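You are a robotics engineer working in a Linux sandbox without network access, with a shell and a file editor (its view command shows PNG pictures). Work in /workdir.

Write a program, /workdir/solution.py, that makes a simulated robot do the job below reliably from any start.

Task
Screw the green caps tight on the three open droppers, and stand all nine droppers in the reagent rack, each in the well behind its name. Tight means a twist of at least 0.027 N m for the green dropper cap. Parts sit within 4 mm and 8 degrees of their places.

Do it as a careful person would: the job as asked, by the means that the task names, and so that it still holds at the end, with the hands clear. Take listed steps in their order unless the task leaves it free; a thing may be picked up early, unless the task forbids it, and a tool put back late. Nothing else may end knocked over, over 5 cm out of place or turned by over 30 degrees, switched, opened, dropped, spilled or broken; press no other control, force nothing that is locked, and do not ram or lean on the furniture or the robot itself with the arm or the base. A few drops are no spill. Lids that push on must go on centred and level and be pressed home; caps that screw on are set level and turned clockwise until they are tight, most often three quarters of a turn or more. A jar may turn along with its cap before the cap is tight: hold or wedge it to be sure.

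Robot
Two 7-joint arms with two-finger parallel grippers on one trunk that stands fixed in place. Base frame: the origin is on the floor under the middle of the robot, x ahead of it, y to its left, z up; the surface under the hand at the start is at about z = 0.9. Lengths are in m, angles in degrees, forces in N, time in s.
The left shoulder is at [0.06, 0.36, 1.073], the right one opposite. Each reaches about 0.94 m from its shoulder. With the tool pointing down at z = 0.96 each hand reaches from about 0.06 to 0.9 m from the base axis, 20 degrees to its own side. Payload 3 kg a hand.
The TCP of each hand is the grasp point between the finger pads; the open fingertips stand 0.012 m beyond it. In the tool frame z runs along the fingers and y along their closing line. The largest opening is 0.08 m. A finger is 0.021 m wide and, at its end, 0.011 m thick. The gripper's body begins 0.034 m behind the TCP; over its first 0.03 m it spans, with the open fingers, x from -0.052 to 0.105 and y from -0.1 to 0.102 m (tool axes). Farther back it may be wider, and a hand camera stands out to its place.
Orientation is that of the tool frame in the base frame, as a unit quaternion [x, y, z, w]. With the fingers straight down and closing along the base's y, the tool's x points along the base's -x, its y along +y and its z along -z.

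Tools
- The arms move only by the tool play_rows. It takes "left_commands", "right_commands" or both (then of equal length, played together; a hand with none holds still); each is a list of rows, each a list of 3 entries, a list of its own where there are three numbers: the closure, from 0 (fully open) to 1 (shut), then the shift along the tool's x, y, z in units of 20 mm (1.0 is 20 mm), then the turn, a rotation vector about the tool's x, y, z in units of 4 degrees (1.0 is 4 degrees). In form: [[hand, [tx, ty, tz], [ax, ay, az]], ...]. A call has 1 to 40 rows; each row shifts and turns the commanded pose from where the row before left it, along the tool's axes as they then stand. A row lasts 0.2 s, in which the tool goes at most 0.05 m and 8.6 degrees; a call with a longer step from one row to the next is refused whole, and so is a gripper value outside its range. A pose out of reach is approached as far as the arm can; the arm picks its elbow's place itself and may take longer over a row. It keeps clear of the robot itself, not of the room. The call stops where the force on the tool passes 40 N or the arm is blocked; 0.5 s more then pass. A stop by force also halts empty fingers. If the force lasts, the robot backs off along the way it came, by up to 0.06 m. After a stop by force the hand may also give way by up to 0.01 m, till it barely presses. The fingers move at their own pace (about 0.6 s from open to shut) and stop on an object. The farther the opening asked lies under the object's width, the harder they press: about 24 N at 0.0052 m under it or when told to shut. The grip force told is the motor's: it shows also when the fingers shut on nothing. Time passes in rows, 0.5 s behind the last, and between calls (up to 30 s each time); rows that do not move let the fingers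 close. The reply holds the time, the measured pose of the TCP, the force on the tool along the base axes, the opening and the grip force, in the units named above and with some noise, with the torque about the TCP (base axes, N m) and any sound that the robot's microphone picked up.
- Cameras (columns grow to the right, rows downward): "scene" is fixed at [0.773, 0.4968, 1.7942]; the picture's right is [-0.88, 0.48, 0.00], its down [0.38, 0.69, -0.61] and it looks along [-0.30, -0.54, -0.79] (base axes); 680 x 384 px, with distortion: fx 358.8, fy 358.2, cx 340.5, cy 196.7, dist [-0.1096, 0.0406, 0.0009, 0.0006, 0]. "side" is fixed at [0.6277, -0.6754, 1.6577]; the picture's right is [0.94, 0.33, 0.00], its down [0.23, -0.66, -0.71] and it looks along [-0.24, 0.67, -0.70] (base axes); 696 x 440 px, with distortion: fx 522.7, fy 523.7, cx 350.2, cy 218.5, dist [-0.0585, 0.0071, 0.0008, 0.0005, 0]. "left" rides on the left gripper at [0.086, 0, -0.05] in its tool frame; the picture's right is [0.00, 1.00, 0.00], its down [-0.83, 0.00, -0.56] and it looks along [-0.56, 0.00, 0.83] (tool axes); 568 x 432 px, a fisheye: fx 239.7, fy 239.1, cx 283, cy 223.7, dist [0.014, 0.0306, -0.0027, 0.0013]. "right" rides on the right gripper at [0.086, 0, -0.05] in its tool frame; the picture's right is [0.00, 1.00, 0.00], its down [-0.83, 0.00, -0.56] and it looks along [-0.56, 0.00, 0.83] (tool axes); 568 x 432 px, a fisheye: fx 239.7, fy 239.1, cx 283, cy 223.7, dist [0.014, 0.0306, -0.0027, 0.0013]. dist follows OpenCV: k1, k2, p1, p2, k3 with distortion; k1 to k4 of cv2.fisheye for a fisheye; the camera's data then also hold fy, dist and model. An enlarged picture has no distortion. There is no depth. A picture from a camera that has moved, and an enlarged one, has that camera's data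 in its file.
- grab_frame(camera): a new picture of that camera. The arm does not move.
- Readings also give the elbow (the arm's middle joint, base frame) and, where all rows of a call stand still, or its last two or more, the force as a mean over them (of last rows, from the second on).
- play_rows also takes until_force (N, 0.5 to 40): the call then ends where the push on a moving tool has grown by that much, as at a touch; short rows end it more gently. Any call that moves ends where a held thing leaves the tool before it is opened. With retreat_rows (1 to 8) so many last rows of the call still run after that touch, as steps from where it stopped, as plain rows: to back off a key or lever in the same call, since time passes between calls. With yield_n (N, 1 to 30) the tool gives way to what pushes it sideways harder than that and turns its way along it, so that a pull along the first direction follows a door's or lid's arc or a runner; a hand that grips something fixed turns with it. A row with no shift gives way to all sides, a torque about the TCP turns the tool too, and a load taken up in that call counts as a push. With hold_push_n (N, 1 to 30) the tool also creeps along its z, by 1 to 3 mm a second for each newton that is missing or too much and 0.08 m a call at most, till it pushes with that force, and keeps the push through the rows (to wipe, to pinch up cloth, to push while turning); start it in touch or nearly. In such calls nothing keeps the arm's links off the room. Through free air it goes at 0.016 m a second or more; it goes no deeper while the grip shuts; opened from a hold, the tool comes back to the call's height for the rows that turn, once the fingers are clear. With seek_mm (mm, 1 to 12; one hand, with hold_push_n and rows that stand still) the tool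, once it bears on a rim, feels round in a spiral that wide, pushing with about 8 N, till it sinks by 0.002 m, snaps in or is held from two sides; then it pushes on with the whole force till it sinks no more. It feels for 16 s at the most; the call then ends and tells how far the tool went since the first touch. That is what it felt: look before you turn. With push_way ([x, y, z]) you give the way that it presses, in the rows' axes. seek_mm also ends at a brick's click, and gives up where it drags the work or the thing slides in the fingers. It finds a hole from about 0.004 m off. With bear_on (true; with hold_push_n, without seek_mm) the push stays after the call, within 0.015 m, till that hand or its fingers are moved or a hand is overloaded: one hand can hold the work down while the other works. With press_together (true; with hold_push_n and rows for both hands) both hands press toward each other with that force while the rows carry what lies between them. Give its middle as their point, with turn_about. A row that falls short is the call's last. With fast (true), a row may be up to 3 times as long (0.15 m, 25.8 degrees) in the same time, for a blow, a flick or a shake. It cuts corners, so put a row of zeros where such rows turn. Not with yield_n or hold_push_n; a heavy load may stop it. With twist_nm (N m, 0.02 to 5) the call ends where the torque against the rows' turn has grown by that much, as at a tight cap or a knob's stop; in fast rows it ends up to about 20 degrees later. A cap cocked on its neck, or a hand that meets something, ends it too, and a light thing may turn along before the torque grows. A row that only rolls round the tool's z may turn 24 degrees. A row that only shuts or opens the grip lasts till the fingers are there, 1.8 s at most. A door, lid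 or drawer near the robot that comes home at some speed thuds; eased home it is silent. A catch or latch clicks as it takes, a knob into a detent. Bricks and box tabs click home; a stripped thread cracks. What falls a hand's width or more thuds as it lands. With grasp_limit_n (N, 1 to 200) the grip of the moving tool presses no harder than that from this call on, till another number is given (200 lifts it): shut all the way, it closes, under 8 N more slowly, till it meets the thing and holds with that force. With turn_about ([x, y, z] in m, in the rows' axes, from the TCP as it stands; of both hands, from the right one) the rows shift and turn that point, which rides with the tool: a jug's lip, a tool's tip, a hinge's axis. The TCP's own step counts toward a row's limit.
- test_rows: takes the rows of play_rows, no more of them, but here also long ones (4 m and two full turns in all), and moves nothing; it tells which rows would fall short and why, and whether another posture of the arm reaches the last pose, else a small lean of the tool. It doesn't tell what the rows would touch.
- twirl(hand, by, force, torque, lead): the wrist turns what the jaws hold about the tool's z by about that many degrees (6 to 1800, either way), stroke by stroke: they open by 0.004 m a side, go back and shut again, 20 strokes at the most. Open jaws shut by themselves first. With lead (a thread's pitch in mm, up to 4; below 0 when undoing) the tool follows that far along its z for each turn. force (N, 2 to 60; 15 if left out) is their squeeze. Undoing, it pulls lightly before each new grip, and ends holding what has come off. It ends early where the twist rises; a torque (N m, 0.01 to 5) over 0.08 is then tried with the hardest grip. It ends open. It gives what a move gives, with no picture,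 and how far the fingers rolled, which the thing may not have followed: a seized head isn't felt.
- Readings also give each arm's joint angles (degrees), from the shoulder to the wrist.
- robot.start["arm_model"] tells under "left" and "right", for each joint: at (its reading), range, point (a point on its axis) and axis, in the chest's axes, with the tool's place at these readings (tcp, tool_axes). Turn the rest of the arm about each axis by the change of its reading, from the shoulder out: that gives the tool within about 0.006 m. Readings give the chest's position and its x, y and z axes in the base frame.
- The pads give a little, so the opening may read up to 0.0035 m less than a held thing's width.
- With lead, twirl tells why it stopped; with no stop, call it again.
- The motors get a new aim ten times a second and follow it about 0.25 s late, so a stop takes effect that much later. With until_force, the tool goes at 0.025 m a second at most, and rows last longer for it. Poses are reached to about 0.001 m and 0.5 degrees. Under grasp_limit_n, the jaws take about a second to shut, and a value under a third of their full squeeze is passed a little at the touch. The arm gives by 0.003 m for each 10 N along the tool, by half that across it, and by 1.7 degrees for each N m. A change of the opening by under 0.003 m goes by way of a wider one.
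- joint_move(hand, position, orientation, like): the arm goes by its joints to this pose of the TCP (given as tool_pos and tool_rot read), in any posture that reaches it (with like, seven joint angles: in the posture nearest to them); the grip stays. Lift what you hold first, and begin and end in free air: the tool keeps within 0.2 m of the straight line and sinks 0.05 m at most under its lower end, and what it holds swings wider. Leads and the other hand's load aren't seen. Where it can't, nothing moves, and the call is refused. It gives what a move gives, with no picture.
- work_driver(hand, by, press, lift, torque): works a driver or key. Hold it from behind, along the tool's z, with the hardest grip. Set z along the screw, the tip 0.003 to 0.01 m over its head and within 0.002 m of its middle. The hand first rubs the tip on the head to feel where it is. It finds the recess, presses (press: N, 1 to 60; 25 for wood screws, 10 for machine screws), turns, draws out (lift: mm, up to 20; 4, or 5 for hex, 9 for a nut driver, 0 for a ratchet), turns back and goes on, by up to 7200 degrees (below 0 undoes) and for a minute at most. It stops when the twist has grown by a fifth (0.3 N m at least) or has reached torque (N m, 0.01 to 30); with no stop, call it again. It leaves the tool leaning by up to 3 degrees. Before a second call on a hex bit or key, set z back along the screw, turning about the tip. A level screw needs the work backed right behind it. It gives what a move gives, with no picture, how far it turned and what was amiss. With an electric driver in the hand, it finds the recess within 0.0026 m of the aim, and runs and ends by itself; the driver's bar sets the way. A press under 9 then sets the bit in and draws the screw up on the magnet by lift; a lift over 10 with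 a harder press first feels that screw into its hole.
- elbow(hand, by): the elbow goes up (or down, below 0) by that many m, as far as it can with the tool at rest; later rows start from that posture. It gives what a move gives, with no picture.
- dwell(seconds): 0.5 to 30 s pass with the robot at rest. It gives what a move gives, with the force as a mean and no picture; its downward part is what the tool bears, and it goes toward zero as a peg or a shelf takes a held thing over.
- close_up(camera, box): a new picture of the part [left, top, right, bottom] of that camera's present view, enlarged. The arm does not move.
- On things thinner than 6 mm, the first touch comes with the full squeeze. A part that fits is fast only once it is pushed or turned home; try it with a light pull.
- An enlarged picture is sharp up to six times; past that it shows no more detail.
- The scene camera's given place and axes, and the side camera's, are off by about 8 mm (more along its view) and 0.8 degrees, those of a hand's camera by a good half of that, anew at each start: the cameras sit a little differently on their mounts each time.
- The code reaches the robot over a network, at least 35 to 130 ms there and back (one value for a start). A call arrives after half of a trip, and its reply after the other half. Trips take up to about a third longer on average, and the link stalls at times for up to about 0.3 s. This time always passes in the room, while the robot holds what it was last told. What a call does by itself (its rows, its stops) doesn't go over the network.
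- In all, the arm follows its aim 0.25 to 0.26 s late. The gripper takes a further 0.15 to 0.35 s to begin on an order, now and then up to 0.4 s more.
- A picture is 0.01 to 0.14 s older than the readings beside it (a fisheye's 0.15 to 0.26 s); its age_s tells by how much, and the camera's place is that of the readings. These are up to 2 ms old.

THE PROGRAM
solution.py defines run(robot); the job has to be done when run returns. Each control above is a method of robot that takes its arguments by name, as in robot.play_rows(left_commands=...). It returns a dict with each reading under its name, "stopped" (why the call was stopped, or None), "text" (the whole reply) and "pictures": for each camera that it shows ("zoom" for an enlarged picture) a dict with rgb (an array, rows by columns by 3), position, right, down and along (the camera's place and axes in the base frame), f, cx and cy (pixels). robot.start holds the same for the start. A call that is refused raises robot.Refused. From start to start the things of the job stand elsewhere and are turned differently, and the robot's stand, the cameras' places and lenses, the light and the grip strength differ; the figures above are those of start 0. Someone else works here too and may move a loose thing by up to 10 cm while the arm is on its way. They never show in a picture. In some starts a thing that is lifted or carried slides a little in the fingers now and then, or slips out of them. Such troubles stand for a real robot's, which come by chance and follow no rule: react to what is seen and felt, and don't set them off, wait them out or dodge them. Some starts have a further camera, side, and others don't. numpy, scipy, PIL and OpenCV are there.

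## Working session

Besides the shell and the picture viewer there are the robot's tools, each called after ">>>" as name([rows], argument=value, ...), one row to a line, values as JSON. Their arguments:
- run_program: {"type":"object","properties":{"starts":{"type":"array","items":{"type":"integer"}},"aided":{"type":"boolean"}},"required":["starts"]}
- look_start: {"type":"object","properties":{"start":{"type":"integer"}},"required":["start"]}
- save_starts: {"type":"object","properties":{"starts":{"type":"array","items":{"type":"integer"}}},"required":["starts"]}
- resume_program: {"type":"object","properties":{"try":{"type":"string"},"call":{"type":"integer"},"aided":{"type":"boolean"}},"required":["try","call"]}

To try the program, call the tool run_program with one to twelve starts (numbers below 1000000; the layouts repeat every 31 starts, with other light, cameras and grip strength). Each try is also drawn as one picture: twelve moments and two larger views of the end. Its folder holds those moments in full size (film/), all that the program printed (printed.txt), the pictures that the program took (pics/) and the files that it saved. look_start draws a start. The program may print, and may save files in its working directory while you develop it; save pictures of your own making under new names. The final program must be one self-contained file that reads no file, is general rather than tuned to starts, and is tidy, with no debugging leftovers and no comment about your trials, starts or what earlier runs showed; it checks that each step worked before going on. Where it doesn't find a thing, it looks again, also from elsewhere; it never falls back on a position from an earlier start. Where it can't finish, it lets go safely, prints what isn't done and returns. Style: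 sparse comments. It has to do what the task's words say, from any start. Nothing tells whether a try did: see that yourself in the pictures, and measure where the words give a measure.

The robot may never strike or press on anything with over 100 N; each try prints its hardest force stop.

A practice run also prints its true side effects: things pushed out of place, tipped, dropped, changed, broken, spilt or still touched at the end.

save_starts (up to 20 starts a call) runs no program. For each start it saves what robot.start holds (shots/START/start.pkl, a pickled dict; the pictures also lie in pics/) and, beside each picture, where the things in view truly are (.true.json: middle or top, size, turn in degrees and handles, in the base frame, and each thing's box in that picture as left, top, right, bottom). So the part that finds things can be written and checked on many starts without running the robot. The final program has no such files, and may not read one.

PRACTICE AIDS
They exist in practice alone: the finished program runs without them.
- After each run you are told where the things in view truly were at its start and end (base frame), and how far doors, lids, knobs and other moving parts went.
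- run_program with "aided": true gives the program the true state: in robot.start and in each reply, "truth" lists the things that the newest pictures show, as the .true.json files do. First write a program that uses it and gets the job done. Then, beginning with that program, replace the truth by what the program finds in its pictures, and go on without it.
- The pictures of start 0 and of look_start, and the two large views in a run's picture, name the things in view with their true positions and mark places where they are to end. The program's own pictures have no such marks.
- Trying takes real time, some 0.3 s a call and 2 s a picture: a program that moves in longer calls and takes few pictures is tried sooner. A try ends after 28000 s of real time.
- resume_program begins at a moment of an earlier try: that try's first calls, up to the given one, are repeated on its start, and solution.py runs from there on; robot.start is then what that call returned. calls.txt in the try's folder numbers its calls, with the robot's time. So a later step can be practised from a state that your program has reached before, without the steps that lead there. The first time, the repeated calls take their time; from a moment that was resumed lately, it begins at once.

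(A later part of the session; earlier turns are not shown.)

View /workdir/tmp/a.png

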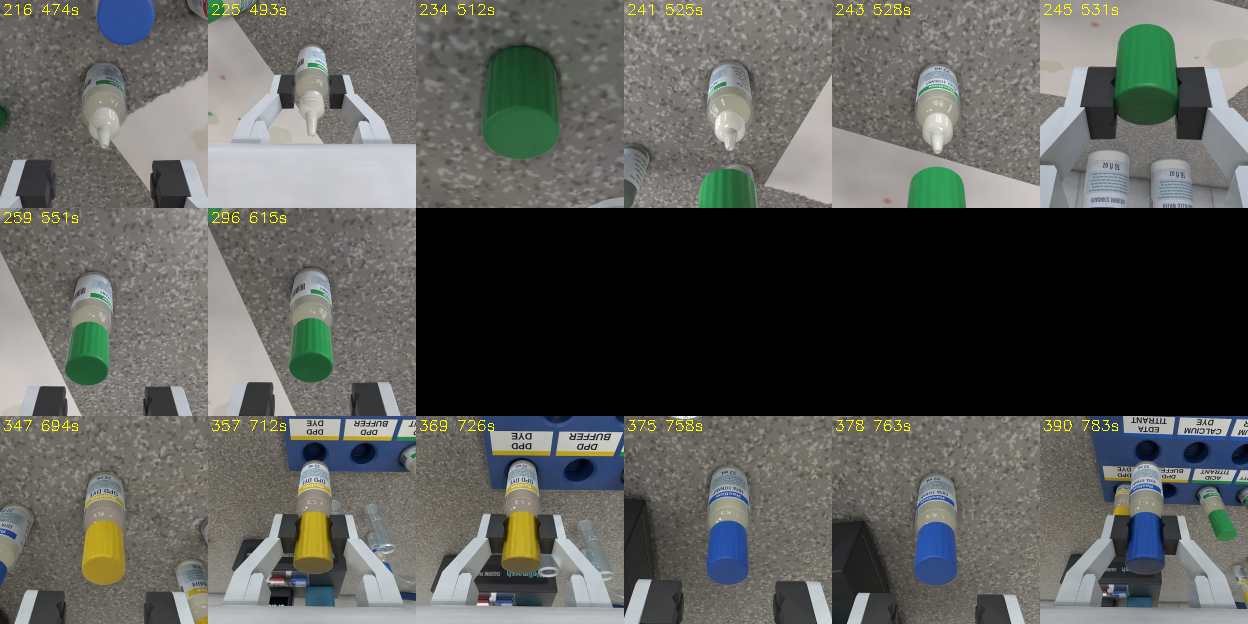

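```bash
cd /workdir && cmp solution.py runs/033_start147/solution.py && cmp solution.py runs/032_start144/solution.py && echo "identical to the tested file" && grep -n "open(\|pickle\|truth\|DBG" solution.py; grep -c "left the tool" runs/03[23]_start*/printed.txt | grep -v ":0"
```

```text
identical to the tested file
705:    def fallen_open(self, free):
796:                fallen = self.strays(colour, rack, free) + (self.fallen_open(free) if colour == 'green' else [])
runs/032_start133/printed.txt:2
runs/032_start134/printed.txt:1
runs/033_start136/printed.txt:1
runs/033_start139/printed.txt:1
runs/033_start142/printed.txt:1
runs/033_start143/printed.txt:1
```

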